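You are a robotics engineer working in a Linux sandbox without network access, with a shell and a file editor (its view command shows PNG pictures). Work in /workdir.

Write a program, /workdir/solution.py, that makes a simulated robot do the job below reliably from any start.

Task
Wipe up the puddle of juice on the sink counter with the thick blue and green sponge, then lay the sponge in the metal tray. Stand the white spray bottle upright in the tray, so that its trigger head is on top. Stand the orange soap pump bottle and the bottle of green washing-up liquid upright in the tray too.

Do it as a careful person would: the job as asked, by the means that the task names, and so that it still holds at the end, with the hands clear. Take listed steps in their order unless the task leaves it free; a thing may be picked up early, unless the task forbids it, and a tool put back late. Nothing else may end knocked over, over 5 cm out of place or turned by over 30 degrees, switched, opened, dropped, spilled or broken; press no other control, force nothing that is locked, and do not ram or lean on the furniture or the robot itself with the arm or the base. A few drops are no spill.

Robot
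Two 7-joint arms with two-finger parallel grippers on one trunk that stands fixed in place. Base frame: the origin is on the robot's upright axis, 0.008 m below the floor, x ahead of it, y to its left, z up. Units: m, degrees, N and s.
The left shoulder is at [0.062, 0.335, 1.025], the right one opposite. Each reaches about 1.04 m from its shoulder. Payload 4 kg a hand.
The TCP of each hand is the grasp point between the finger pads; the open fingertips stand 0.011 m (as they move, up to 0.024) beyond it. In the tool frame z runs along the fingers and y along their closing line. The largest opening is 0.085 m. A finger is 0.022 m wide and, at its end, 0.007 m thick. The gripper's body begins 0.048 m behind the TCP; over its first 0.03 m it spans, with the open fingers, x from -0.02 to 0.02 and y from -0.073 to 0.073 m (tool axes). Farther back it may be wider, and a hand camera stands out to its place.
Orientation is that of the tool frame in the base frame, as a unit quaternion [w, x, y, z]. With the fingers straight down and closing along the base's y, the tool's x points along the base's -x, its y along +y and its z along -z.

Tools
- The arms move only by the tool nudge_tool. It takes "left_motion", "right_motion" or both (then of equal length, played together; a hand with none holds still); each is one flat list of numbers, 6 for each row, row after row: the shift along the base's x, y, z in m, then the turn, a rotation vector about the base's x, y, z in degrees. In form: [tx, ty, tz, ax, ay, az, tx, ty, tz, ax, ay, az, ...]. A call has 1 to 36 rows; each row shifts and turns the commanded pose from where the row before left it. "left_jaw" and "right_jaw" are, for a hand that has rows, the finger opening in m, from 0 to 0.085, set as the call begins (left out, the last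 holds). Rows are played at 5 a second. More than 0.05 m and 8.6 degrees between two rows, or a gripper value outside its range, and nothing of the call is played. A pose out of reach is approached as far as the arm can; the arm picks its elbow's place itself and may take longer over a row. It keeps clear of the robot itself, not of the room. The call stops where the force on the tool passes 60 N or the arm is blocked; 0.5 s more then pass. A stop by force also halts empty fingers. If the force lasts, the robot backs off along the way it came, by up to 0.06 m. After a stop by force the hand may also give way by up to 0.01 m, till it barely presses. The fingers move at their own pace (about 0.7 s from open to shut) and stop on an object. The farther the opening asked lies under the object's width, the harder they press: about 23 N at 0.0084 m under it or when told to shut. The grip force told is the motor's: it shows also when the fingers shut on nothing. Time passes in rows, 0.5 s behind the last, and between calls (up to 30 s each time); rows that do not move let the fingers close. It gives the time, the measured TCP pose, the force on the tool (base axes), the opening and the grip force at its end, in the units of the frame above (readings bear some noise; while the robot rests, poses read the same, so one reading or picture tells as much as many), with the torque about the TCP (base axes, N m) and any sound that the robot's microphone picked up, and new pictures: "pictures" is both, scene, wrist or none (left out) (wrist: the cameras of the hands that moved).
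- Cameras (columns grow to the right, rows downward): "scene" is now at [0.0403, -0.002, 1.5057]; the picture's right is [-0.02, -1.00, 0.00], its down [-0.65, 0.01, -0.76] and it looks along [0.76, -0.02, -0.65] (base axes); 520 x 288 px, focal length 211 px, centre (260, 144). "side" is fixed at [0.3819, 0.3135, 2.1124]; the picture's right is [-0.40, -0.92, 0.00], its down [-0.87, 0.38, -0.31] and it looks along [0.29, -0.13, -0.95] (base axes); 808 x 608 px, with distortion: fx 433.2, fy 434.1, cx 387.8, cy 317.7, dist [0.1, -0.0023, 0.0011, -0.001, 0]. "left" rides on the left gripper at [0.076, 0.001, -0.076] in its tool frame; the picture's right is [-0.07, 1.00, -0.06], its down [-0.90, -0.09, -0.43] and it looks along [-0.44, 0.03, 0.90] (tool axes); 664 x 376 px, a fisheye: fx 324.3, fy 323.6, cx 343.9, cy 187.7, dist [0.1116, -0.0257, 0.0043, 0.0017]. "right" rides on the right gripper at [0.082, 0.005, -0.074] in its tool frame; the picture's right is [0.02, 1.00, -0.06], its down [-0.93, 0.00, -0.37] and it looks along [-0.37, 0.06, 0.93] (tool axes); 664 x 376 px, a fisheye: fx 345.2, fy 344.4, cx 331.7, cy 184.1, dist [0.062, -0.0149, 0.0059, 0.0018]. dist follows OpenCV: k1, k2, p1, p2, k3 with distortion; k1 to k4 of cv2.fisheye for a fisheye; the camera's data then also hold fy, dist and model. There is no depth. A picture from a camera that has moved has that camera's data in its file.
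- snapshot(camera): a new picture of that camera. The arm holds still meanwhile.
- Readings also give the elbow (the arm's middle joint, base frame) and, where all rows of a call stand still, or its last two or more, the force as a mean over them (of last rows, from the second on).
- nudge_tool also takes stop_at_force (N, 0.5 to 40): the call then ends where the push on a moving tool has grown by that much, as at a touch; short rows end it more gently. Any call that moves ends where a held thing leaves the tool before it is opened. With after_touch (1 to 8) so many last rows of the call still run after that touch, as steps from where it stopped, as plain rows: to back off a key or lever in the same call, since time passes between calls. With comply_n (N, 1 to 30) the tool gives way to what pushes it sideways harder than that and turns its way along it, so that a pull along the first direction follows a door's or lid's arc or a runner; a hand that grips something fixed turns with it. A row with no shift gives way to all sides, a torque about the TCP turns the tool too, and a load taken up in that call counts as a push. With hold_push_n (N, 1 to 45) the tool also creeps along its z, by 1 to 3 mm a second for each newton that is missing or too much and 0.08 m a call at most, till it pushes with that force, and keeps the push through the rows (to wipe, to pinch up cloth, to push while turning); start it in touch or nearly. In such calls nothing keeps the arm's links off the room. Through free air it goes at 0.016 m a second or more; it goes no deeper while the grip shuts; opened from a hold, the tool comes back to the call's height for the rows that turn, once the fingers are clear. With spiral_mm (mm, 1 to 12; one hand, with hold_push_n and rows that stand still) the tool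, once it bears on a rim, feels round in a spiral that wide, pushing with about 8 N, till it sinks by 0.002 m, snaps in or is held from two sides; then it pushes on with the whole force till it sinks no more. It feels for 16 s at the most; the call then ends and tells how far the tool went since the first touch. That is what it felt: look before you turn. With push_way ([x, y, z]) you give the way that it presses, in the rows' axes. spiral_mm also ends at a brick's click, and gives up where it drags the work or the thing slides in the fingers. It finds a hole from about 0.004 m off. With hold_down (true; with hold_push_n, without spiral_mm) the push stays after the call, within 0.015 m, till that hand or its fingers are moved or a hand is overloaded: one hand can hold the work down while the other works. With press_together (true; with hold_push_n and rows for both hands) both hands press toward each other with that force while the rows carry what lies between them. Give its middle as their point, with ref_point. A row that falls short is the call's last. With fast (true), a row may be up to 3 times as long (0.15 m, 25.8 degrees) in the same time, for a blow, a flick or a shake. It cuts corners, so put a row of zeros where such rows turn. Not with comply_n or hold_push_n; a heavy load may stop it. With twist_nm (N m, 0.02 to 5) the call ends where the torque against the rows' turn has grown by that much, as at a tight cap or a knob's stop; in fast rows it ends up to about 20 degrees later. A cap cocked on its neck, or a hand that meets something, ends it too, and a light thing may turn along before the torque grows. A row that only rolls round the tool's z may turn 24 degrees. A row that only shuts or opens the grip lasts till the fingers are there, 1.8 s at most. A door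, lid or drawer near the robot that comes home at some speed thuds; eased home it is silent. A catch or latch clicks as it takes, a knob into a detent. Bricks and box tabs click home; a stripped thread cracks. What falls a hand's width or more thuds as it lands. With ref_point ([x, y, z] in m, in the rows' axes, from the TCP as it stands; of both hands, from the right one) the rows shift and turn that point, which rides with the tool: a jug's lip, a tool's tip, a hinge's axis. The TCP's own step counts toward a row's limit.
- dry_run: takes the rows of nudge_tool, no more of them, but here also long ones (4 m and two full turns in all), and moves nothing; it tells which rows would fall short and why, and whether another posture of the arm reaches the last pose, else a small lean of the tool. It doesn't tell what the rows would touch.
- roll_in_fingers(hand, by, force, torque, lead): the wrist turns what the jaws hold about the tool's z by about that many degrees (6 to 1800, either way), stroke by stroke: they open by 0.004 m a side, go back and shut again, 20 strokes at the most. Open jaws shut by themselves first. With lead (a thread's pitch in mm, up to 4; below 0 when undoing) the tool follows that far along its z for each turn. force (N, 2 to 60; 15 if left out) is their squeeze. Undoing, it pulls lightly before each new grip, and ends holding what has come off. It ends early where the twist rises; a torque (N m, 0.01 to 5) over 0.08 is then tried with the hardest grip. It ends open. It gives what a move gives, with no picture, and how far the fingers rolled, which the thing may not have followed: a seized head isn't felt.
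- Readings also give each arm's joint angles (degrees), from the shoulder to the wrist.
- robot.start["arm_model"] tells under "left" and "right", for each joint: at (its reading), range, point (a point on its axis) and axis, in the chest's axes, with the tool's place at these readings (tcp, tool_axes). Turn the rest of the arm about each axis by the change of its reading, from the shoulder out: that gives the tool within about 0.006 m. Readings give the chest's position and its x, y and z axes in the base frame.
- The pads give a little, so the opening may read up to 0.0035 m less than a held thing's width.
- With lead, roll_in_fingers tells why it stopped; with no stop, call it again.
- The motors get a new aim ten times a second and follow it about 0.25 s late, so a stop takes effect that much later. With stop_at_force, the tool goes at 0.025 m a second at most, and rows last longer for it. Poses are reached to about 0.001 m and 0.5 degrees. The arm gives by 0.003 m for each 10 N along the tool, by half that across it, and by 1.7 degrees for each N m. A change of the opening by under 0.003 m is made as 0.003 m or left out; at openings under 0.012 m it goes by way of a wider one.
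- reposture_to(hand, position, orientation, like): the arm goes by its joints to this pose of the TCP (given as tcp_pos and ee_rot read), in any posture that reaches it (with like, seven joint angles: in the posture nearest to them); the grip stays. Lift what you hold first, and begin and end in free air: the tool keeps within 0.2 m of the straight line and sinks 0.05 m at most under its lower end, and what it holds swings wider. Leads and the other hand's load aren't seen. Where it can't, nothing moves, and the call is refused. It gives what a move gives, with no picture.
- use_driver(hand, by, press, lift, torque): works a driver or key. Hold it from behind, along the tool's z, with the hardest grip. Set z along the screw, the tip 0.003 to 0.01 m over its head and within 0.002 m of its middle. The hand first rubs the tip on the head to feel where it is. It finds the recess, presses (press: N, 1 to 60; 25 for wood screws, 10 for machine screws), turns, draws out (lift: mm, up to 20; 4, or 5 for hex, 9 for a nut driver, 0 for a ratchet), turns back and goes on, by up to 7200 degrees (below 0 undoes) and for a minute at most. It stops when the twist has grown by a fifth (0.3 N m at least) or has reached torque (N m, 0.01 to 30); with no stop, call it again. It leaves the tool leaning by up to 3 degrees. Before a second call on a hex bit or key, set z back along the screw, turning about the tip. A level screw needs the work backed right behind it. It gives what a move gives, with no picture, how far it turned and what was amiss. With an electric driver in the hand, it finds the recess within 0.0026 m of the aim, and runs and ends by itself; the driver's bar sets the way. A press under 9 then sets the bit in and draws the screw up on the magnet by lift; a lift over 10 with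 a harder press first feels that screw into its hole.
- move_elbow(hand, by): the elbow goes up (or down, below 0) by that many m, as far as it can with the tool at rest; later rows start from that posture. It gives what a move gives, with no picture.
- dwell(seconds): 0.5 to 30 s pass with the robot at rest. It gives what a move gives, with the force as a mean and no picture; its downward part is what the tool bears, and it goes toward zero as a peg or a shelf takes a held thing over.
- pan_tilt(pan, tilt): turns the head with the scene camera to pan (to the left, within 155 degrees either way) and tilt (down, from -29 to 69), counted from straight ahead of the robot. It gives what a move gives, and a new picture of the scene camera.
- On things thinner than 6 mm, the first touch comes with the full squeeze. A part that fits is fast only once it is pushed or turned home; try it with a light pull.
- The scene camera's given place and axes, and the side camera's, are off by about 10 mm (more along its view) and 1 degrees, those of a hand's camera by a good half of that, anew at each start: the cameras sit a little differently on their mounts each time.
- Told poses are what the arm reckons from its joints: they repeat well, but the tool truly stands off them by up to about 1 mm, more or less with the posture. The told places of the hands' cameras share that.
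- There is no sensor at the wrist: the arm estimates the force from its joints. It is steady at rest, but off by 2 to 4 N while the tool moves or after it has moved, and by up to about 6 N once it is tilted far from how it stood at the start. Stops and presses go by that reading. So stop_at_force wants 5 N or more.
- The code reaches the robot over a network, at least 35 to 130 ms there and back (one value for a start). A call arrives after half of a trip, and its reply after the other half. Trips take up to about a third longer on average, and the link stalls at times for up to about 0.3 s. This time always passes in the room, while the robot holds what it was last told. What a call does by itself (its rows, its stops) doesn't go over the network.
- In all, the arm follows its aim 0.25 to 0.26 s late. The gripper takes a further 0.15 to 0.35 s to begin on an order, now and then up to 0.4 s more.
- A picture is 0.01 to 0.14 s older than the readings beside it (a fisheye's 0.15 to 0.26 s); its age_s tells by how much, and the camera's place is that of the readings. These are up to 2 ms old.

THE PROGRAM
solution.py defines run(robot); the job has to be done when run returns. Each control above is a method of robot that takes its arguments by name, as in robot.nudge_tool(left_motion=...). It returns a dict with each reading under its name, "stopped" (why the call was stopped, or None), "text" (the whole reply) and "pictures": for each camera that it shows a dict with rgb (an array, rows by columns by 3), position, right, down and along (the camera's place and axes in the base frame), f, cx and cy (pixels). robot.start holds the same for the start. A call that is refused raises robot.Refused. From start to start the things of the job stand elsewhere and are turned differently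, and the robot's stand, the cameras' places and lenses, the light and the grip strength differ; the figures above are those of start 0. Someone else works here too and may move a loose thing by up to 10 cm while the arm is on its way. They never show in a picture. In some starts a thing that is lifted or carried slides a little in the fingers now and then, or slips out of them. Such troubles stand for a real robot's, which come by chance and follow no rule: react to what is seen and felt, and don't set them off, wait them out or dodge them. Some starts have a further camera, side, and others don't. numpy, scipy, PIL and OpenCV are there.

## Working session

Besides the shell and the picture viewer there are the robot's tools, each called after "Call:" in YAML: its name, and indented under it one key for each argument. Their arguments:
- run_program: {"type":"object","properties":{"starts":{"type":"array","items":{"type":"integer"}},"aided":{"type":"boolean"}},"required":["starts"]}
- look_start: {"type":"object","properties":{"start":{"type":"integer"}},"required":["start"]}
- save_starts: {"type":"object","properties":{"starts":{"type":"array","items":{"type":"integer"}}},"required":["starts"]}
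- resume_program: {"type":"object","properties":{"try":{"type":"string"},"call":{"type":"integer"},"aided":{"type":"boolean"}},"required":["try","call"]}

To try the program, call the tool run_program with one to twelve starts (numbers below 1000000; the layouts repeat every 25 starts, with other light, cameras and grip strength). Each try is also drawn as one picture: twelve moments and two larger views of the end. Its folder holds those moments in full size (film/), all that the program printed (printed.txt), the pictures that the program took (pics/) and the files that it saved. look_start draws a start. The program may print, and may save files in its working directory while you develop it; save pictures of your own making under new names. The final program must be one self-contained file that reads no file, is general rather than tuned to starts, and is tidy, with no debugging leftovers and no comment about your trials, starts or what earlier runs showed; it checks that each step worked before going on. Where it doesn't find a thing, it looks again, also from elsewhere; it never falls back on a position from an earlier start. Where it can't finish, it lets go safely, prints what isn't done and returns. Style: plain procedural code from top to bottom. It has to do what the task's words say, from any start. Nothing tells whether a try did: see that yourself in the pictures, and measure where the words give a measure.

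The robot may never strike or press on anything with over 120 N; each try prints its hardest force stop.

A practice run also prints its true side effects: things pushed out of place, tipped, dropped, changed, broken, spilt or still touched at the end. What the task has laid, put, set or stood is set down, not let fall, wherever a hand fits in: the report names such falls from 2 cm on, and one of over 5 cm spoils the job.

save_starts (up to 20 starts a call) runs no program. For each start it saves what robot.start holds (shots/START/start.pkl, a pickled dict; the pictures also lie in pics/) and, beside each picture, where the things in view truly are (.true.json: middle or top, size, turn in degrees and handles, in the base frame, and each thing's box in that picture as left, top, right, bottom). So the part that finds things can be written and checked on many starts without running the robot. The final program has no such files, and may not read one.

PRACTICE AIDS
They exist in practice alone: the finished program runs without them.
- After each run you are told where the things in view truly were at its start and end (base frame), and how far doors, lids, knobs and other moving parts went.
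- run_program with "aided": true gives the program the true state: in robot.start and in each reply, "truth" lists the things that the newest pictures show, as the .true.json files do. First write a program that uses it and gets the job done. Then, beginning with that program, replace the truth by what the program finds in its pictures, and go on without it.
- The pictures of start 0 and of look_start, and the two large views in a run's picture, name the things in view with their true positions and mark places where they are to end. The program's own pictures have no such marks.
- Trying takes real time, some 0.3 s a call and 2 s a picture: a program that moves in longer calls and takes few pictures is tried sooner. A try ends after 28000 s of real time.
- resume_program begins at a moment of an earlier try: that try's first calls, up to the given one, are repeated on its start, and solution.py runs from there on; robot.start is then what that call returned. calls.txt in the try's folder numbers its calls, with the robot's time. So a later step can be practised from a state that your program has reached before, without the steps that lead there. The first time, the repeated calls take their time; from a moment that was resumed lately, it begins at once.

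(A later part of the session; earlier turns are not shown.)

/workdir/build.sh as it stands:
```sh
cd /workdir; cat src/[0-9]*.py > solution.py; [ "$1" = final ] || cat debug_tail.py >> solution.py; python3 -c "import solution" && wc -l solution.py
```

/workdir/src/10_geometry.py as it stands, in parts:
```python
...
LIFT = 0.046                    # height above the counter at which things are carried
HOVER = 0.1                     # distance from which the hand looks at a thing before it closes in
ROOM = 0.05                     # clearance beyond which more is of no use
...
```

```bash
cd /workdir && cat src/60_act.py src/70_job.py debug_tail.py
```

```text
# ---------------------------------------------------------------- moving and looking

def rows(poses):
    return [float(value) for first, second in zip(poses, poses[1:])
            for value in (*(second - first)[:3, 3], *turn_between(first, second))]


def move(world, hand, path, pace=0.045, **options):
    """Moves a hand through some poses at so many metres a row. Tells whether it was stopped."""
    motion = rows(steps([tool_pose(world.reading, hand), *path], pace, min(8, 1 + 160 * pace))) + [0.0] * 6
    for first in range(0, len(motion), 6 * 36):
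        world.reading = world.robot.nudge_tool(**{hand + "_motion": motion[first:first + 6 * 36]}, **options)
        if world.reading["stopped"]:
            return True
    return False


def go(world, hand, path, pace=0.045, **options):
    """A move that has to arrive."""
    if move(world, hand, path, pace, **options):
        raise RuntimeError(world.reading["stopped"])
    if length((tool_pose(world.reading, hand) - path[-1])[:3, 3]) > 0.012:
        raise RuntimeError("the " + hand + " hand didn't get where it was sent")


def set_jaw(world, hand, opening):
    """Opens or shuts the fingers, and gives the opening that they reach."""
    world.reading = world.robot.nudge_tool(**{hand + "_motion": [0.0] * 6, hand + "_jaw": float(opening)})
    return world.reading[hand + "_width"]


def lookout(world, hand, outward=25, reach=0.36, pitch=36, inward=15):
    """A pose high over the counter, from which the hand's camera overlooks the work."""
    side, shoulder = SIDE[hand], world.arms[hand].shoulder
    return pose(shoulder + reach * direction(world.facing + side * outward) + 0.42 * UP,
                tool_axes(world.facing - side * inward, pitch))


def unfold(world, hand):
    """Brings the arm by its joints to the lookout, with the elbow up and the wrist unwound."""
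    place, side = lookout(world, hand), SIDE[hand]
    x, y, z, w = Rotation.from_matrix(place[:3, :3]).as_quat().tolist()
    world.reading = world.robot.reposture_to(hand=hand, position=place[:3, 3].tolist(), orientation=[w, x, y, z],
                                             like=[-side * world.facing - 25, -20, 0, 70, 0, 70, 0])


def park(world, hand):
    """Takes an empty hand back to its lookout."""
    now, goal = tool_pose(world.reading, hand), lookout(world, hand)
    if length((goal - now)[:3, 3]) > 0.02:
        route = plan_route(world, hand, joint_angles(world.reading, hand), now, goal, world.reading[hand + "_width"])
        move(world, hand, [shifted(now, 0.25 * UP), goal] if route.path is None else route.path)
        if tool_pose(world.reading, hand)[2, 3] > world.height + 0.4:
            set_jaw(world, hand, OPEN)
            unfold(world, hand)


def take_pictures(world, cameras=("scene",) + HANDS):
    return [make_view(world, camera, world.robot.snapshot(camera=camera)["pictures"][camera], world.reading)
            for camera in cameras]


def look(world, cameras=("scene",) + HANDS):
    if world.hold:
        world.things[world.hold.name] = tool_pose(world.reading, world.hold.hand) @ np.linalg.inv(world.hold.grip)
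    return [classify(world, view) for view in take_pictures(world, cameras)]


def pictures_from(world, *station):
    """Pictures that both hands take from another lookout."""
    for hand in HANDS:
        move(world, hand, [lookout(world, hand, *station)])
    views = take_pictures(world, HANDS)
    for hand in HANDS:
        move(world, hand, [lookout(world, hand)])
    return views


def refresh(world, views):
    """Updates the things that aren't in a hand, and gives the names of those that were seen."""
    return [name for name in LIKE if name in world.things and name != TOWEL
            and not (world.hold and world.hold.name == name) and relocate(world, name, views)]


def survey(world):
    """Raises the arms, and finds the counter and all that is on it."""
    start = world.reading
    for hand in HANDS:
        now, shoulder = tool_pose(world.reading, hand), world.arms[hand].shoulder
        lean = turn(20 * direction(heading_of(now[:3, 3] - shoulder) - 90))
        move(world, hand, [pose(shoulder, lean) @ shifted(now, -shoulder)])
    for hand in HANDS:
        unfold(world, hand)
    world.reading = world.robot.pan_tilt(pan=world.facing, tilt=40)
    views = [make_view(world, "scene", world.reading["pictures"]["scene"], world.reading)]
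    views += take_pictures(world, HANDS) + pictures_from(world, -15, 0.5, 48, 5)
    calibrate(world, views + [make_view(world, hand, start["pictures"][hand], start) for hand in HANDS])
    find_counter(world, views)
    for name in LIKE:
        search(world, name, views)
    fit_tray_size(world, views)
    world.puddle, _ = find_puddle(world, views)


# ---------------------------------------------------------------- the steps of the job

def pick(world, name, goals):
    """Takes a thing with a grasp that suits the goals. It is looked at once more from close by,
    and if it has been moved, the hand follows it."""
    hands = HANDS
    for _ in range(4):
        plan, before = plan_pick(world, name, goals(), hands), world.things[name]
        if plan.cost > HOPELESS:
            raise RuntimeError("there is no safe way to take the " + name)
        hand = plan.hold.hand
        go(world, hand, plan.route, **{hand + "_jaw": plan.opening})
        if name not in refresh(world, look(world)):
            raise RuntimeError("the " + name + " isn't where it was")
        place, hands = world.things[name], [hand]
        if length((place - before)[:3, 3]) < 0.02 and length(turn_between(before, place)) < 20:
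            break
    else:
        raise RuntimeError("the " + name + " doesn't stay in one place")
    if name in (SOAP, LIQUID) and tilt_of(place) < 10:
        place = pose(place[:3, 3], before[:3, :3])
    arrival = place @ np.linalg.inv(before) @ plan.arrival
    go(world, hand, [backed(arrival, 0.075), backed(arrival, 0.02)], 0.015)
    move(world, hand, [arrival], 0.005, stop_at_force=12)
    if length((tool_pose(world.reading, hand) - arrival)[:3, 3]) > 0.008:
        raise RuntimeError("the fingers didn't get around the " + name)
    width = set_jaw(world, hand, SPONGE_SQUEEZE if name == SPONGE else 0)
    least = SPONGE_SQUEEZE + 0.001 if name == SPONGE else 0.018
    if not least < width < plan.hold.width + 0.015:
        raise RuntimeError("the fingers didn't close on the " + name + " as they should")
    world.hold = plan.hold


def inspect_hold(world):
    """Checks that the thing is still in the hand and how it sits there, and updates the others."""
    hold = world.hold
    if world.reading[hold.hand + "_width"] < (SPONGE_SQUEEZE + 0.001 if hold.name == SPONGE else 0.005):
        raise RuntimeError("the " + hold.name + " slipped out of the fingers")
    views = look(world)
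    place, quality = locate_in_hand(world, hold, views)
    if quality > 0.3:
        world.things[hold.name], hold.grip = place, np.linalg.inv(place) @ tool_pose(world.reading, hold.hand)
    refresh(world, views)
    return world.things[hold.name]


def carry(world, goals):
    """Brings the held thing over one of the goals, and gives that goal. It is looked at before
    it crosses the tray's rim and when it is there."""
    hold = world.hold
    for leg in range(6):
        now = tool_pose(world.reading, hold.hand)
        plan = plan_carry(world, hold, joint_angles(world.reading, hold.hand), now, goals())
        if plan.cost > HOPELESS:
            raise RuntimeError("there is no safe way to carry the " + hold.name)
        path = plan.path
        if leg == 0:
            points = transform(path @ np.linalg.inv(hold.grip), corners(SHAPES[hold.name]))
            lifted = points[..., 2].min(1) > world.height + LIFT - 0.003
            rim_ahead = np.r_[(depth_in_tray(world, points) > -0.015).any(1)[1:], True]
            path = path[:np.argmax(lifted & rim_ahead) + 1]
        go(world, hold.hand, path, 0.025)
        if leg and length((plan.path[-1] - now)[:3, 3]) < 0.03:
            break
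        inspect_hold(world)
    return plan.goal


def touch_down(world, goal):
    """Lowers the held thing onto the surface under it."""
    hold = world.hold
    for force in (6, 10):
        touched = move(world, hold.hand, [shifted(goal @ hold.grip, -0.02 * UP)], 0.004, stop_at_force=force)
        if (tool_pose(world.reading, hold.hand) - goal @ hold.grip)[2, 3] < 0.008:
            break
    if not touched:
        raise RuntimeError("the " + hold.name + " didn't touch down")


def release(world, hand):
    """Opens the fingers and draws them away."""
    world.hold = None
    set_jaw(world, hand, min(world.reading[hand + "_width"] + 0.034, OPEN))
    move(world, hand, [backed(tool_pose(world.reading, hand), 0.085)], 0.02)


def put_in_tray(world, name, corner):
    """Takes a thing, unless it is in the hand already, and sets it down upright in the tray."""
    def goals():
        result = tray_goals(world, name, TRAY_CORNERS)
        result.costs += np.resize([other != corner for other in TRAY_CORNERS], len(result.costs)) * (corner is not None) * 1.5
        return result

    if not world.hold:
        pick(world, name, goals)
    for _ in range(3):
        touch_down(world, carry(world, goals))
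        place = inspect_hold(world)
        lowest = transform(place, corners(SHAPES[name]))[:, 2].min() - world.height
        if tilt_of(place) < (25 if name == SPONGE else 6) and lowest < TRAY_FLOOR + 0.012:
            release(world, world.hold.hand)
            return
    raise RuntimeError("the " + name + " doesn't come to rest in the tray")


def wipe(world):
    """Takes the sponge, sets it down beside the puddle and presses it to and fro across it."""
    middle = world.puddle.mean(0)
    radius = length(world.puddle - middle).max()
    lane, start, end = max(radius - 0.028, 0.01), radius + 0.025, radius
    strokes = np.array([(0, -start, 0), (0, end, 0), (lane, end, 0), (lane, -end, 0), (-lane, -end, 0),
                        (-lane, end, 0), (0, end, 0), (0, -end, 0)])

    def goals():
        poses = pose(middle, turn_about_z(np.arange(0, 360, 15))) @ pose(strokes[0])
        on_tray = depth_in_tray(world, transform(poses[:, None] @ pose(strokes - strokes[0]), corners(SHAPES[SPONGE])))
        return make_goals(poses, cramp(np.minimum(-on_tray.max((1, 2)), ROOM)), strokes - strokes[0])

    if not world.hold:
        pick(world, SPONGE, goals)
    goal, hand = carry(world, goals), world.hold.hand
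    touch_down(world, goal)
    path = shifted(tool_pose(world.reading, hand), (strokes - strokes[0]) @ goal[:3, :3].T)
    if move(world, hand, path, 0.02, hold_push_n=8, push_way=[0, 0, -1]):
        raise RuntimeError(world.reading["stopped"])
    world.puddle = None


def let_go(world):
    """After trouble: sets down what is held, and frees the fingers."""
    for hand in HANDS:
        now = tool_pose(world.reading, hand)
        if world.hold and world.hold.hand == hand and world.reading[hand + "_width"] > 0.005:
            move(world, hand, [shifted(now, -LIFT * UP)], 0.004, stop_at_force=8)
        if now[2, 3] < world.height + 0.35:
            release(world, hand)


def in_tray(world, name):
    place = world.things[name]
    return depth_in_tray(world, transform(place, SHAPES[name][0][1])).min() > -0.004 and (name == SPONGE or tilt_of(place) < 10)


def run(robot):
    start = robot.start
    world = SimpleNamespace(robot=robot, reading=start, facing=start["head pan, tilt"][0], hold=None,
                            arms={hand: arm_from_model(start, hand) for hand in HANDS}, things={}, shapes=dict(SHAPES),
                            mounts={camera: np.eye(4) for camera in ("scene",) + HANDS}, casts={})
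    survey(world)
    for _ in range(9):
        left = [name for name in (SPONGE,) + BOTTLES if not in_tray(world, name)]
        if not left:
            break
        try:
            if world.puddle is not None:
                wipe(world)
                put_in_tray(world, SPONGE, None)
            else:
                put_in_tray(world, *choose_corner(world, left[:1] if left[0] in (SPONGE, SPRAY) else left, left))
        except (RuntimeError, robot.Refused) as trouble:
            print("Trouble:", trouble)
            let_go(world)
        for hand in HANDS:
            park(world, hand)
        refresh(world, look(world))


# ================================================================ development logging
import pickle as _pk, time as _time, traceback as _tb
_L = SimpleNamespace(f=None, n=0, truth={}, k=0, clock=0)
_NAMES = {'spray bottle': SPRAY, 'hand soap bottle': SOAP, 'washing-up liquid bottle': LIQUID, 'baking tray': TRAY, 'sponge': SPONGE}
_MID = {SPRAY: (0.003, 0, 0.135), SOAP: (0, 0, 0.069), LIQUID: (0, 0, 0.1015), TRAY: (0, 0, 0.0125), SPONGE: (0, 0, 0.016), TOWEL: (0, 0, 0)}
def _log(*a):
    print('%6.1f' % _L.clock, *a, file=_L.f, flush=True)
def _r(v, k=3): return np.round(np.asarray(v, float), k).tolist()
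def _err(name, place):
    c = transform(place, [_MID[name]])[0]; t = _L.truth.get(name)
    s = '%s at %s yaw %.0f tilt %.0f' % (name[:6], _r(c), heading_of(place[:3, 0]), tilt_of(place))
    if t: s += ' ERR %s' % np.int32(np.round((c - t['centre']) * 1000)).tolist() + (' dyaw %.0f truetilt %s' % (wrap(2 * (heading_of(place[:3, 0]) - t['yaw'])) / 2, t['tilt']) if 'yaw' in t else '')
    return s
class _Robot:
    def __init__(s, r): s.r, s.start, s.Refused = r, r.start, r.Refused
    def __getattr__(s, name):
        def call(**kw):
            _L.n += 1
            try: rep = getattr(s.r, name)(**kw)
            except s.Refused as e:
                _log('#%d' % _L.n, name, 'REFUSED', e); raise
            _L.clock = rep.get('clock', _L.clock); ch = ''
            for t in rep.get('truth') or []:
                n = _NAMES.get(t['name'])
                if n:
                    o = _L.truth.get(n)
                    if o and (length(np.subtract(o['centre'], t['centre'])) > 0.0025 or abs(o.get('tilt', 0) - t.get('tilt', 0)) > 1): ch += ' T:%s %s y%s t%s' % (n[:4], t['centre'], t.get('yaw'), t.get('tilt'))
                    _L.truth[n] = t
            if name != 'snapshot':
                h = kw.get('hand') or ('left' if 'left_motion' in kw else 'right')
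                _log('#%d' % _L.n, name[:5], h[0], len(kw.get(h + '_motion', [])) // 6, {k: v for k, v in kw.items() if k[-6:] != 'motion' and k not in ('hand', 'position', 'orientation', 'like', 'push_way')} or '', rep[h + '_tcp_pos'], 'F', rep[h + '_force'], 'w', rep[h + '_width'], rep[h + '_grip_force'], 'q', np.int32(rep[h + '_joint angles']).tolist(), (rep['stopped'] or '')[:90], [(k, rep[k]) for k in rep if k not in s.start and 'allow' not in k and k != 'taken'] or '', ch)
            elif ch: _log('#%d' % _L.n, 'snap', ch)
            return rep
        return call
def _dump(world, views, tag):
    _L.k += 1
    w = {k: v for k, v in vars(world).items() if k not in ('robot', 'reading', 'views')}
    strip = lambda r: {k: v for k, v in r.items() if k != 'pictures'}
    vs = [dict({k: x for k, x in vars(v).items() if k not in ('colours', 'hidden')}, reading=strip(v.reading), rgb=cv2.imencode('.png', v.rgb)[1]) for v in views]
    _pk.dump(dict(world=dict(w, reading=strip(world.reading)), views=vs, truth=dict(_L.truth), call=_L.n), open('look%02d.pkl' % _L.k, 'wb'))
    _log('LOOK', _L.k, tag)
def _hook(name, after):
    f = globals()[name]
    def g(*a, **k):
        r = f(*a, **k); after(r, *a, **k); return r
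    globals()[name] = g
_hook('look', lambda r, w, *a, **k: _dump(w, r, ''))
_hook('find_counter', lambda r, w, v: _dump(w, v, 'survey h %.4f front %.3f back %.3f' % (w.height, w.front, w.back)))
_hook('find', lambda r, w, n, *a, **k: _log('  find', k or '', _err(n, r[0]), 'q %.2f' % r[1]))
_hook('relocate', lambda r, w, n, *a, **k: _log('  reloc', r, _err(n, w.things[n])))
_hook('locate_in_hand', lambda r, w, h, v: _log('  INHAND', _err(h.name, r[0]), 'q %.2f' % r[1], '| before', _err(h.name, w.things[h.name])[6:]))
_hook('find_puddle', lambda r, *a, **k: _log('  puddle', _r(r[0].mean(0)), 'q %.2f' % r[1]))
def _plan(p, w, n, *a, **k):
    if 'effort' not in k:
        if not np.isfinite(p.cost): return _log('PICK', n, 'none')
        g = p.hold.grip
        _log('PICK %s %s az %.0f pitch %.0f h %.3f skew %.0f cost %.1f' % (n, p.hold.hand, heading_of(g[:3, 2] + 1e-3 * g[:3, 0]), np.degrees(np.arcsin(-g[2, 2])), g[2, 3], length(turn_between(w.things[n] @ g, p.arrival)), p.cost))
_hook('plan_pick', _plan)
_run, _print = run, print
def print(*a, **k):
    _print(*a, **k)
    if 'file' not in k: _log('PRINT', *a)
def run(robot):
    _L.f = open('log.txt', 'w'); _L.n = _L.k = 0; _L.truth = {}; t = _time.time()
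    try: _run(_Robot(robot))
    except Exception: _log(_tb.format_exc()); raise
    _log('END real %.0f s cpu %.0f s' % (_time.time() - t, _time.process_time()))
```

```bash
cd /workdir && sed -i 's|^HOVER = 0.1 |SPONGE_SQUEEZE = 0.044          # opening with which the soft sponge is held\nHOVER = 0.1 |' src/10_geometry.py && bash build.sh && cat runs/007_start5/log.txt
```

```text
1368 solution.py
   1.5 #1 nudge l 4  [0.2835, 0.1862, 1.2922] F [-0.1, 1.1, -2.8] w 0.0851 0.1 q [31, -15, 0, 76, 0, 99, 148]   
   3.1 #2 nudge r 5  [0.2964, -0.1447, 1.3303] F [0.6, 0.0, 0.1] w 0.0851 0.1 q [36, -8, 0, 63, 0, 104, 142]   
   8.8 #3 repos l 0  [0.3862, 0.4821, 1.4447] F [0.5, -0.1, -3.1] w 0.0851 0.1 q [-2, -8, 51, 58, -43, 99, 51]   
  14.1 #4 repos r 0  [0.3863, -0.4821, 1.4442] F [1.7, -0.6, -1.3] w 0.0851 0.1 q [-3, -8, 50, 59, -44, 99, 52]   
  15.2 #5 pan_t r 0 {'pan': 0.0, 'tilt': 40} [0.3863, -0.4819, 1.4443] F [1.5, -0.5, -1.3] w 0.0851 0.0 q [-3, -8, 50, 59, -44, 99, 52]   
  18.0 #8 nudge l 9  [0.5429, 0.2003, 1.4448] F [1.8, -0.9, -1.0] w 0.0851 0.1 q [18, 13, -7, 27, 15, 99, -12]   
  20.5 #9 nudge r 9  [0.543, -0.2002, 1.4447] F [0.9, -0.4, -1.4] w 0.0851 0.1 q [18, 13, -8, 26, 16, 99, -12]   
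  23.1 #12 nudge l 9  [0.3861, 0.4822, 1.4451] F [-2.1, 0.8, -0.7] w 0.0851 0.0 q [-6, -7, 48, 59, -45, 99, 52]   
  25.6 #13 nudge r 9  [0.3858, -0.4825, 1.4453] F [1.0, 1.0, -2.3] w 0.0851 0.1 q [-2, -8, 50, 59, -43, 98, 51]   
  25.6 LOOK 1 survey h 0.9111 front 0.480 back 1.048
  25.6   find  soap b at [0.986, 0.097, 0.98] yaw 172 tilt 0 ERR [0, 1, -1] dyaw 2 truetilt 0 q 0.63
  25.6   find  spray  at [0.731, -0.549, 1.046] yaw -14 tilt 0 ERR [1, 0, -1] dyaw 0 truetilt 0 q 0.76
  25.6   find  sponge at [0.629, 0.445, 0.927] yaw -100 tilt 0 ERR [2, 0, -2] q 0.85
  25.6   find  washin at [0.818, 0.368, 1.013] yaw 85 tilt 0 ERR [4, 1, -1] dyaw -3 truetilt 0 q 0.70
  25.6   find  tray at [0.687, -0.05, 0.924] yaw 30 tilt 0 ERR [-4, -8, -2] dyaw 2 truetilt 0 q 0.53
  25.6   find {'upset': True} tray at [0.687, -0.05, 0.924] yaw 30 tilt 0 ERR [-4, -8, -2] dyaw 2 truetilt 0 q 0.53
  25.6   find  paper  at [0.917, -0.533, 0.911] yaw 78 tilt 0 q 0.58
  25.6   puddle [0.642, 0.329, 0.911] q 0.72
  25.6 PICK sponge left az 180 pitch 60 h 0.031 skew 0 cost 1.2
  36.8 #14 nudge l 14 {'left_jaw': 0.085} [0.6186, 0.392, 1.0287] F [-1.4, 1.8, -1.8] w 0.0851 0.3 q [0, 35, -19, 70, 41, 81, -103]   
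  36.8 LOOK 2 
  36.8   reloc True soap b at [0.984, 0.097, 0.98] yaw 178 tilt 0 ERR [-2, 1, -1] dyaw 8 truetilt 0
  36.8   reloc True spray  at [0.732, -0.548, 1.046] yaw -14 tilt 0 ERR [2, 1, -1] dyaw 0 truetilt 0
  36.8   reloc True sponge at [0.627, 0.445, 0.927] yaw -102 tilt 0 ERR [0, 0, -2]
  36.8   reloc True washin at [0.818, 0.369, 1.013] yaw 99 tilt 0 ERR [4, 2, -1] dyaw 10 truetilt 0
  36.8   reloc True tray at [0.688, -0.042, 0.924] yaw 28 tilt 0 ERR [-3, 0, -2] dyaw 0 truetilt 0
  39.2 #18 nudge l 7  [0.6246, 0.4318, 0.9597] F [-1.4, 0.1, -1.8] w 0.0851 0.0 q [-5, 38, -18, 77, 44, 71, -105]   
  40.8 #19 nudge l 5 {'stop_at_force': 12} [0.6254, 0.4403, 0.942] F [-1.0, -0.9, -1.5] w 0.0851 0.0 q [-5, 39, -17, 79, 45, 67, -106]   
  40.8 Traceback (most recent call last):
  File "solution.py", line 1365, in run
    try: _run(_Robot(robot))
         ~~~~^^^^^^^^^^^^^^^
  File "solution.py", line 1289, in run
    wipe(world)
    ~~~~^^^^^^^
  File "solution.py", line 1253, in wipe
    pick(world, SPONGE, goals)
    ~~~~^^^^^^^^^^^^^^^^^^^^^^
  File "solution.py", line 1160, in pick
    width = set_jaw(world, hand, SPONGE_SQUEEZE if name == SPONGE else 0)
                                 ^^^^^^^^^^^^^^
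NameError: name 'SPONGE_SQUEEZE' is not defined
```

Call:
run_program:
  starts: [5]
  aided: true

```text
start 5: the program ran to its end; ended at 199 s after 132 calls; force stops 0; side effects: none; picture: runs/008_start5/film.png
truly, at the start (base frame, m): sponge middle [0.627, 0.445, 0.929]; baking tray middle [0.691, -0.042, 0.926], turned -152.0 degrees; spray bottle middle [0.73, -0.549, 1.047], turned 166.0 degrees; hand soap bottle middle [0.986, 0.096, 0.981], turned 170.0 degrees; washing-up liquid bottle middle [0.814, 0.367, 1.014], turned -92.0 degrees
truly, at the end (base frame, m): sponge middle [0.545, -0.059, 0.934]; baking tray middle [0.691, -0.042, 0.926], turned -152.0 degrees; spray bottle middle [0.62, -0.168, 1.052], turned 176.0 degrees; hand soap bottle middle [0.85, -0.055, 0.986], turned 155.0 degrees; washing-up liquid bottle middle [0.77, 0.084, 1.019], turned -84.0 degrees
truly, parts that move: hand soap pump slides from 0 (shut) to 12 (open) mm: -0 at the start, -0 to -0 on the way, -0 at the end; spray bottle trigger turns from 0 (shut) to 20 (open) degrees: -0 at the start, -0 to -0 on the way, -0 at the end; hanging paper towel turns from 0 (shut) to 50 (open) degrees: -0 at the start, -0 to -0 on the way, -0 at the end
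```

```bash
cd /workdir && tail -n +27 runs/008_start5/log.txt | grep -v "reloc True" | cut -c1-260
```

```text
  41.2 #18 nudge l 7  [0.6249, 0.4311, 0.9588] F [-1.5, -0.1, -0.8] w 0.0851 0.1 q [-2, 37, -13, 78, 41, 68, -104]   
  42.8 #19 nudge l 5 {'stop_at_force': 12} [0.6269, 0.4393, 0.9423] F [-2.0, -0.1, 0.1] w 0.0851 0.1 q [-3, 38, -13, 79, 41, 66, -103]   
  44.1 #20 nudge l 1 {'left_jaw': 0.044} [0.6275, 0.4388, 0.9447] F [-0.3, -0.3, 2.5] w 0.0462 5.6 q [-3, 38, -13, 79, 41, 66, -103]  [('left_mean force', [-1.13, -0.25, 1.58]), ('right_mean force', [0.27, 0.35, -1.27])] 
  47.6 #21 nudge l 14  [0.7028, 0.2895, 0.986] F [-1.4, 0.2, -1.0] w 0.0459 5.5 q [9, 44, -17, 60, 43, 76, -92]    T:spon [0.706, 0.296, 0.967] yNone tNone
  47.6 LOOK 3 
  47.6   INHAND sponge at [0.709, 0.3, 0.967] yaw 62 tilt 1 ERR [3, 4, 0] q 0.95 | before  at [0.705, 0.293, 0.971] yaw 60 tilt 0 ERR [-1, -3, 4]
  50.3 #25 nudge l 4  [0.6991, 0.2825, 0.9909] F [0.7, 1.6, -1.0] w 0.0459 5.3 q [9, 43, -17, 61, 42, 75, -90]    T:spon [0.703, 0.289, 0.972] yNone tNone
  53.8 #26 nudge l 18 {'stop_at_force': 6} [0.6995, 0.2825, 0.9452] F [0.5, 0.1, -0.4] w 0.0462 5.8 q [8, 45, -18, 66, 44, 69, -94] stopped in row 15 (left hand): the force on the tool changed by as much as was asked; the  [('stopped in row 15 (left hand)', "t
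  59.6 #27 nudge l 26 {'hold_push_n': 8} [0.6764, 0.298, 0.937] F [-5.0, 1.3, 8.5] w 0.0466 8.3 q [9, 42, -13, 73, 41, 64, -95]    T:spon [0.678, 0.305, 0.928] yNone tNone
  63.0 #28 nudge l 14  [0.627, 0.1558, 0.9877] F [0.7, 2.0, -1.8] w 0.0459 5.1 q [19, 35, -19, 77, 43, 66, -91]    T:spon [0.632, 0.16, 0.969] yNone tNone
  63.0 LOOK 4 
  63.0   INHAND sponge at [0.636, 0.163, 0.968] yaw 41 tilt 0 ERR [4, 3, 0] q 0.94 | before  at [0.636, 0.163, 0.968] yaw 41 tilt 0 ERR [4, 3, 0]
  67.2 #32 nudge l 15  [0.5574, -0.0584, 0.9925] F [0.9, 2.5, 0.1] w 0.0459 5.4 q [36, 38, -25, 72, 46, 67, -84]    T:spon [0.564, -0.057, 0.973] yNone tNone
  67.2 LOOK 5 
  67.2   INHAND sponge at [0.568, -0.056, 0.973] yaw 14 tilt 1 ERR [4, 1, -1] q 0.94 | before  at [0.569, -0.056, 0.972] yaw 14 tilt 0 ERR [5, 1, -2]
  67.2   find  tray at [0.677, -0.04, 0.924] yaw 33 tilt 0 ERR [-14, 2, -2] dyaw 5 truetilt 0 q 0.54
  67.2   find {'upset': True} tray at [0.677, -0.04, 0.924] yaw 33 tilt 0 ERR [-14, 2, -2] dyaw 5 truetilt 0 q 0.54
  69.8 #36 nudge l 4  [0.5377, -0.0615, 0.9929] F [0.4, -0.4, -0.8] w 0.0459 5.2 q [39, 38, -25, 73, 48, 69, -91]    T:spon [0.545, -0.06, 0.974] yNone tNone
  73.2 #37 nudge l 17 {'stop_at_force': 6} [0.538, -0.0623, 0.9488] F [-1.8, 0.2, 0.3] w 0.0462 6.3 q [40, 40, -22, 77, 50, 64, -96] stopped in row 14 (left hand): the force on the tool changed by as much as was asked; the  [('stopped in row 14 (left hand)', "
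  73.2 LOOK 6 
  73.2   INHAND sponge at [0.55, -0.059, 0.933] yaw 18 tilt 6 ERR [5, 1, -1] q 0.92 | before  at [0.549, -0.059, 0.929] yaw 18 tilt 0 ERR [4, 1, -5]
  73.2   find  tray at [0.636, -0.108, 0.924] yaw 115 tilt 0 ERR [-55, -66, -2] dyaw 87 truetilt 0 q 0.55
  75.7 #41 nudge l 1 {'left_jaw': 0.0802} [0.5377, -0.0619, 0.9478] F [-1.3, 0.5, -1.9] w 0.0803 0.1 q [40, 41, -22, 76, 50, 64, -95]  [('left_mean force', [-0.89, 0.47, -0.39]), ('right_mean force', [-0.6, -0.47, -2.15])] 
  77.5 #42 nudge l 6  [0.4964, -0.0739, 1.0211] F [0.3, -0.2, -0.3] w 0.0803 0.0 q [44, 35, -24, 72, 46, 74, -92]   
  81.9 #43 nudge l 19  [0.3864, 0.4822, 1.4432] F [-0.6, 1.3, -1.9] w 0.0803 0.1 q [47, -27, 50, 58, 1, 88, 24]   
  83.2 #44 nudge l 1 {'left_jaw': 0.085} [0.3864, 0.4819, 1.4431] F [-0.4, 0.9, -1.8] w 0.0851 0.1 q [47, -27, 50, 58, 1, 88, 24]  [('left_mean force', [-0.43, 0.84, -1.72]), ('right_mean force', [1.08, -0.86, -2.16])] 
  86.2 #45 repos l 0  [0.3865, 0.4819, 1.4449] F [0.1, -0.3, -2.7] w 0.0851 0.1 q [0, -8, 52, 59, -43, 98, 51]   
  86.2 LOOK 7 
  86.2   find  tray at [0.691, -0.04, 0.924] yaw 28 tilt 0 ERR [0, 2, -2] dyaw 0 truetilt 0 q 0.81
  86.2 PICK spray bottle right az 0 pitch 50 h 0.258 skew 0 cost 1.3
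  90.7 #49 nudge r 10 {'right_jaw': 0.07} [0.6626, -0.5299, 1.2448] F [1.3, -0.8, -0.5] w 0.0699 0.0 q [0, 18, 32, 63, -20, 62, 16]   
  90.7 LOOK 8 
  93.2 #53 nudge r 7  [0.7106, -0.5449, 1.1849] F [-0.2, 0.2, -0.5] w 0.0703 0.0 q [-3, 25, 29, 64, -24, 55, 19]   
  95.0 #54 nudge r 6 {'stop_at_force': 12} [0.7229, -0.5484, 1.1687] F [-0.6, 0.0, -0.1] w 0.0703 0.1 q [-2, 27, 31, 64, -27, 54, 20]   
  96.6 #55 nudge r 1 {'right_jaw': 0.0} [0.7229, -0.548, 1.1689] F [-0.7, 0.6, -0.1] w 0.0241 28.9 q [-2, 27, 31, 64, -27, 54, 20]  [('left_mean force', [0.5, 0.35, -2.02]), ('right_mean force', [-0.72, 0.17, -0.14])] 
 100.8 #56 nudge r 18  [0.6474, -0.2825, 1.2151] F [0.7, -0.2, -9.3] w 0.0241 28.9 q [32, 11, 30, 77, 0, 53, -10]    T:spra [0.655, -0.284, 1.093] y175.0 t0
 100.8 LOOK 9 
 100.8   INHAND spray  at [0.656, -0.283, 1.093] yaw -5 tilt 0 ERR [1, 1, 0] dyaw 0 truetilt 0 q 0.67 | before  at [0.655, -0.283, 1.092] yaw -5 tilt 0 ERR [0, 1, -1] dyaw -0 truetilt 0
 104.1 #60 nudge r 11  [0.6135, -0.1612, 1.214] F [0.6, -0.4, -8.7] w 0.0241 28.9 q [49, 11, 29, 77, 11, 56, -26]    T:spra [0.622, -0.162, 1.092] y178.0 t0
 104.1 LOOK 10 
 104.1   INHAND spray  at [0.623, -0.16, 1.092] yaw -1 tilt 1 ERR [1, 2, 0] dyaw 1 truetilt 0 q 0.66 | before  at [0.622, -0.161, 1.092] yaw -2 tilt 0 ERR [0, 1, 0] dyaw 0 truetilt 0
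 106.1 #64 nudge r 4  [0.6125, -0.1621, 1.2134] F [1.3, 0.0, -8.6] w 0.0241 29.1 q [50, 11, 30, 77, 13, 56, -29]    T:spra [0.621, -0.165, 1.092] y176.0 t1
 109.3 #65 nudge r 17 {'stop_at_force': 6} [0.6121, -0.1625, 1.1738] F [0.6, 1.0, -5.4] w 0.0241 29.1 q [50, 12, 30, 83, 14, 50, -32] stopped in row 13 (right hand): the force on the tool changed by as much as was asked; the [('stopped in row 13 (right hand)',
 109.3 LOOK 11 
 109.3   INHAND spray  at [0.622, -0.165, 1.053] yaw -4 tilt 1 ERR [2, 0, 1] dyaw 0 truetilt 1 q 0.67 | before  at [0.622, -0.163, 1.052] yaw -3 tilt 0 ERR [2, 2, 0] dyaw 1 truetilt 1
 111.2 #69 nudge r 1 {'right_jaw': 0.0581} [0.6123, -0.1615, 1.174] F [0.8, -0.3, 0.2] w 0.0588 0.2 q [50, 12, 30, 83, 14, 50, -32]  [('left_mean force', [0.24, 1.31, -1.56]), ('right_mean force', [0.5, 0.22, -1.52])]  T:spra [0.62, -0.168, 1.052] y176.0 t0
 113.0 #70 nudge r 6  [0.5574, -0.1576, 1.2394] F [2.0, -0.8, -1.5] w 0.0588 0.1 q [56, 5, 28, 79, 20, 63, -36]   
 116.2 #71 nudge r 12  [0.386, -0.482, 1.4447] F [1.0, 0.5, -1.2] w 0.0588 0.0 q [64, -35, 38, 59, 24, 90, 9]   
 117.6 #72 nudge r 1 {'right_jaw': 0.085} [0.386, -0.482, 1.4447] F [1.0, 0.2, -1.2] w 0.0851 0.1 q [64, -35, 38, 59, 24, 90, 9]  [('left_mean force', [1.31, 0.04, -2.43]), ('right_mean force', [0.85, 0.22, -1.24])] 
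 121.8 #73 repos r 0  [0.3861, -0.4821, 1.4451] F [1.0, 0.1, -2.8] w 0.0851 0.1 q [0, -8, 52, 59, -42, 98, 51]   
 121.8 LOOK 12 
 121.8 PICK soap bottle left az 173 pitch 20 h 0.133 skew 0 cost 1.4
 128.5 #77 nudge l 19 {'left_jaw': 0.075} [0.8903, 0.1295, 1.0784] F [-0.8, 1.0, -1.5] w 0.0751 0.0 q [19, 43, 16, 75, -124, 17, 118]   
 128.5 LOOK 13 
 128.5   reloc False washin at [0.819, 0.367, 1.013] yaw 86 tilt 0 ERR [5, 0, -1] dyaw -2 truetilt 0
 131.2 #81 nudge l 7  [0.9629, 0.1048, 1.0509] F [0.4, 0.7, -1.8] w 0.0751 0.1 q [13, 55, 5, 55, -93, 9, 92]   
 132.9 #82 nudge l 6 {'stop_at_force': 12} [0.9814, 0.0968, 1.0432] F [-0.9, 0.6, -2.6] w 0.0751 0.1 q [16, 59, 12, 48, -82, 12, 76]   
 135.1 #83 nudge l 1 {'left_jaw': 0.0} [0.9813, 0.0977, 1.0435] F [-1.3, 0.4, -3.1] w 0.0255 28.0 q [16, 59, 11, 48, -82, 12, 76]  [('left_mean force', [-1.33, 0.27, -3.19]), ('right_mean force', [-0.39, -0.35, -1.3])] 
 138.1 #84 nudge l 10  [0.9149, 0.023, 1.0901] F [-1.4, 2.1, -4.4] w 0.0252 28.7 q [23, 49, 9, 59, -78, 7, 73]    T:soap [0.919, 0.022, 1.028] y164.0 t0
 138.1 LOOK 14 
 138.1   INHAND soap b at [0.924, 0.024, 1.024] yaw 172 tilt 2 ERR [6, 3, -4] dyaw 8 truetilt 0 q 0.57 | before  at [0.922, 0.021, 1.026] yaw 166 tilt 0 ERR [4, 0, -2] dyaw 2 truetilt 0
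 138.1   reloc False washin at [0.819, 0.367, 1.013] yaw 86 tilt 0 ERR [5, 0, -1] dyaw -2 truetilt 0
 141.2 #88 nudge l 9  [0.8474, -0.0468, 1.0913] F [1.0, 0.7, -5.0] w 0.0252 29.3 q [7, 49, -33, 68, -59, -9, 80]    T:soap [0.85, -0.052, 1.029] y157.0 t3
 141.2 LOOK 15 
 141.2   INHAND soap b at [0.855, -0.05, 1.026] yaw 164 tilt 0 ERR [5, 2, -3] dyaw 7 truetilt 3 q 0.70 | before  at [0.855, -0.05, 1.026] yaw 164 tilt 0 ERR [5, 2, -3] dyaw 7 truetilt 3
 141.2   reloc False washin at [0.819, 0.367, 1.013] yaw 86 tilt 0 ERR [5, 0, -1] dyaw -2 truetilt 0
 143.1 #92 nudge l 4  [0.8487, -0.0467, 1.0919] F [-0.4, 1.2, -4.8] w 0.0252 29.3 q [7, 49, -33, 68, -60, -8, 80]   
 146.4 #93 nudge l 17 {'stop_at_force': 6} [0.8484, -0.0462, 1.049] F [0.5, 1.6, -2.4] w 0.0252 29.3 q [1, 55, -44, 71, -44, -15, 75] stopped in row 14 (left hand): the force on the tool changed by as much as was asked; the  [('stopped in row 14 (left hand)', 
 146.4 LOOK 16 
 146.4   INHAND soap b at [0.856, -0.049, 0.984] yaw 162 tilt 0 ERR [5, 2, -3] dyaw 6 truetilt 3 q 0.64 | before  at [0.856, -0.049, 0.983] yaw 164 tilt 0 ERR [5, 2, -4] dyaw 8 truetilt 3
 146.4   find  washin at [0.818, 0.372, 1.013] yaw -90 tilt 0 ERR [4, 5, -1] dyaw 2 truetilt 0 q 0.35
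 146.4   find {'upset': True} washin at [0.87, 0.488, 0.938] yaw 140 tilt 90 ERR [56, 121, -76] dyaw 52 truetilt 0 q 0.29
 146.4   reloc False washin at [0.819, 0.367, 1.013] yaw 86 tilt 0 ERR [5, 0, -1] dyaw -2 truetilt 0
 148.9 #97 nudge l 1 {'left_jaw': 0.0592} [0.8483, -0.0463, 1.049] F [0.4, 1.9, -2.2] w 0.0596 0.1 q [1, 55, -44, 71, -44, -15, 75]  [('left_mean force', [0.42, 1.85, -2.13]), ('right_mean force', [-0.36, 0.66, -1.08])]  T:soap [0.85, -0.055, 0.986] y155.0 t0
 150.8 #98 nudge l 6  [0.7797, -0.0048, 1.0768] F [-0.7, 1.6, -1.4] w 0.0596 0.1 q [-8, 48, -54, 88, -39, -22, 69]   
 156.2 #99 nudge l 20  [0.3876, 0.4816, 1.4456] F [-0.7, 0.0, -1.1] w 0.0596 0.1 q [-54, -3, 12, 57, -55, 104, 56]   
 157.4 #100 nudge l 1 {'left_jaw': 0.085} [0.3876, 0.4816, 1.4456] F [-0.6, 0.0, -1.1] w 0.0851 0.1 q [-54, -3, 12, 57, -55, 104, 56]  [('left_mean force', [-0.62, 0.03, -1.06]), ('right_mean force', [-0.2, 0.31, -0.92])] 
 160.6 #101 repos l 0  [0.387, 0.4821, 1.4452] F [1.2, 1.5, -1.2] w 0.0851 0.0 q [-3, -7, 50, 58, -44, 99, 51]   
 160.6 LOOK 17 
 160.6 PICK washing-up liquid left az -105 pitch 35 h 0.195 skew 0 cost 1.1
 165.3 #105 nudge l 13 {'left_jaw': 0.075} [0.7354, 0.3967, 1.1627] F [0.3, 0.7, -2.1] w 0.0751 0.1 q [2, 23, 31, 83, -67, 49, 76]   
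 165.3 LOOK 18 
 167.8 #109 nudge l 7  [0.7974, 0.3735, 1.1178] F [0.8, -1.0, -0.3] w 0.0751 0.2 q [2, 31, 28, 77, -70, 45, 76]   
 169.6 #110 nudge l 6 {'stop_at_force': 12} [0.8127, 0.3673, 1.1056] F [-0.4, 0.8, 0.1] w 0.0751 0.0 q [2, 34, 27, 75, -71, 44, 76]   
 172.1 #111 nudge l 1 {'left_jaw': 0.0} [0.8127, 0.3669, 1.1064] F [-3.0, -0.5, 1.6] w 0.0311 29.3 q [2, 34, 27, 75, -71, 44, 75]  [('left_mean force', [-1.56, 0.13, -0.04]), ('right_mean force', [0.05, -0.25, -1.42])] 
 174.7 #112 nudge l 10  [0.7951, 0.2488, 1.1505] F [0.0, 0.7, -3.8] w 0.0311 29.1 q [20, 28, 34, 77, -60, 36, 58]    T:wash [0.797, 0.251, 1.058] y-91.0 t1
 174.7 LOOK 19 
 174.7   INHAND washin at [0.801, 0.253, 1.056] yaw 87 tilt 4 ERR [4, 2, -2] dyaw -2 truetilt 2 q 0.67 | before  at [0.801, 0.247, 1.057] yaw 87 tilt 0 ERR [4, -4, -1] dyaw -2 truetilt 2
 178.4 #116 nudge l 13  [0.7736, 0.0882, 1.1525] F [-0.4, 1.0, -4.5] w 0.0311 28.7 q [43, 31, 43, 74, -48, 32, 30]    T:wash [0.773, 0.087, 1.06] y-90.0 t2
 178.4 LOOK 20 
 178.4   INHAND washin at [0.775, 0.087, 1.058] yaw 82 tilt 1 ERR [2, 1, -3] dyaw -8 truetilt 2 q 0.70 | before  at [0.776, 0.089, 1.058] yaw 88 tilt 0 ERR [3, 3, -3] dyaw -2 truetilt 2
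 181.3 #120 nudge l 5  [0.7745, 0.0859, 1.1535] F [-0.2, 1.2, -3.8] w 0.0311 28.4 q [50, 34, 52, 72, -42, 34, 18]   
 184.7 #121 nudge l 17 {'stop_at_force': 6} [0.7734, 0.0855, 1.1118] F [-0.7, 2.0, -1.3] w 0.0311 28.9 q [49, 34, 47, 78, -45, 26, 21] stopped in row 14 (left hand): the force on the tool changed by as much as was asked; the  [('stopped in row 14 (left hand)',
 184.7 LOOK 21 
 184.7   INHAND washin at [0.775, 0.084, 1.016] yaw 88 tilt 1 ERR [2, -1, -3] dyaw -8 truetilt 2 q 0.70 | before  at [0.775, 0.085, 1.017] yaw 89 tilt 0 ERR [2, 0, -2] dyaw -7 truetilt 2
 186.6 #125 nudge l 1 {'left_jaw': 0.0651} [0.7736, 0.0856, 1.1119] F [-0.3, 2.1, -0.5] w 0.0651 0.0 q [49, 34, 47, 78, -45, 26, 21]  [('left_mean force', [-0.45, 2.07, -0.77]), ('right_mean force', [0.58, -0.39, -0.07])]  T:wash [0.77, 0.084, 1.019] y-84.0 t0
 188.3 #126 nudge l 6  [0.7075, 0.0999, 1.163] F [1.9, 0.7, -1.8] w 0.0651 0.1 q [60, 25, 56, 86, -36, 28, 16]   
 193.0 #127 nudge l 16  [0.3861, 0.4821, 1.4445] F [0.1, 0.0, -1.6] w 0.0651 0.1 q [64, -35, 38, 58, 25, 91, 9]   
 194.4 #128 nudge l 1 {'left_jaw': 0.085} [0.3866, 0.4823, 1.4442] F [-0.6, 0.9, -2.2] w 0.0851 0.1 q [64, -35, 38, 58, 25, 91, 9]  [('left_mean force', [-0.48, 0.74, -2.16]), ('right_mean force', [0.92, -0.47, -1.1])] 
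 198.7 #129 repos l 0  [0.3861, 0.482, 1.4443] F [-0.7, -0.5, -1.8] w 0.0851 0.1 q [-2, -8, 50, 59, -43, 98, 51]   
 198.7 LOOK 22 
 198.7 END real 528 s cpu 18 s
```

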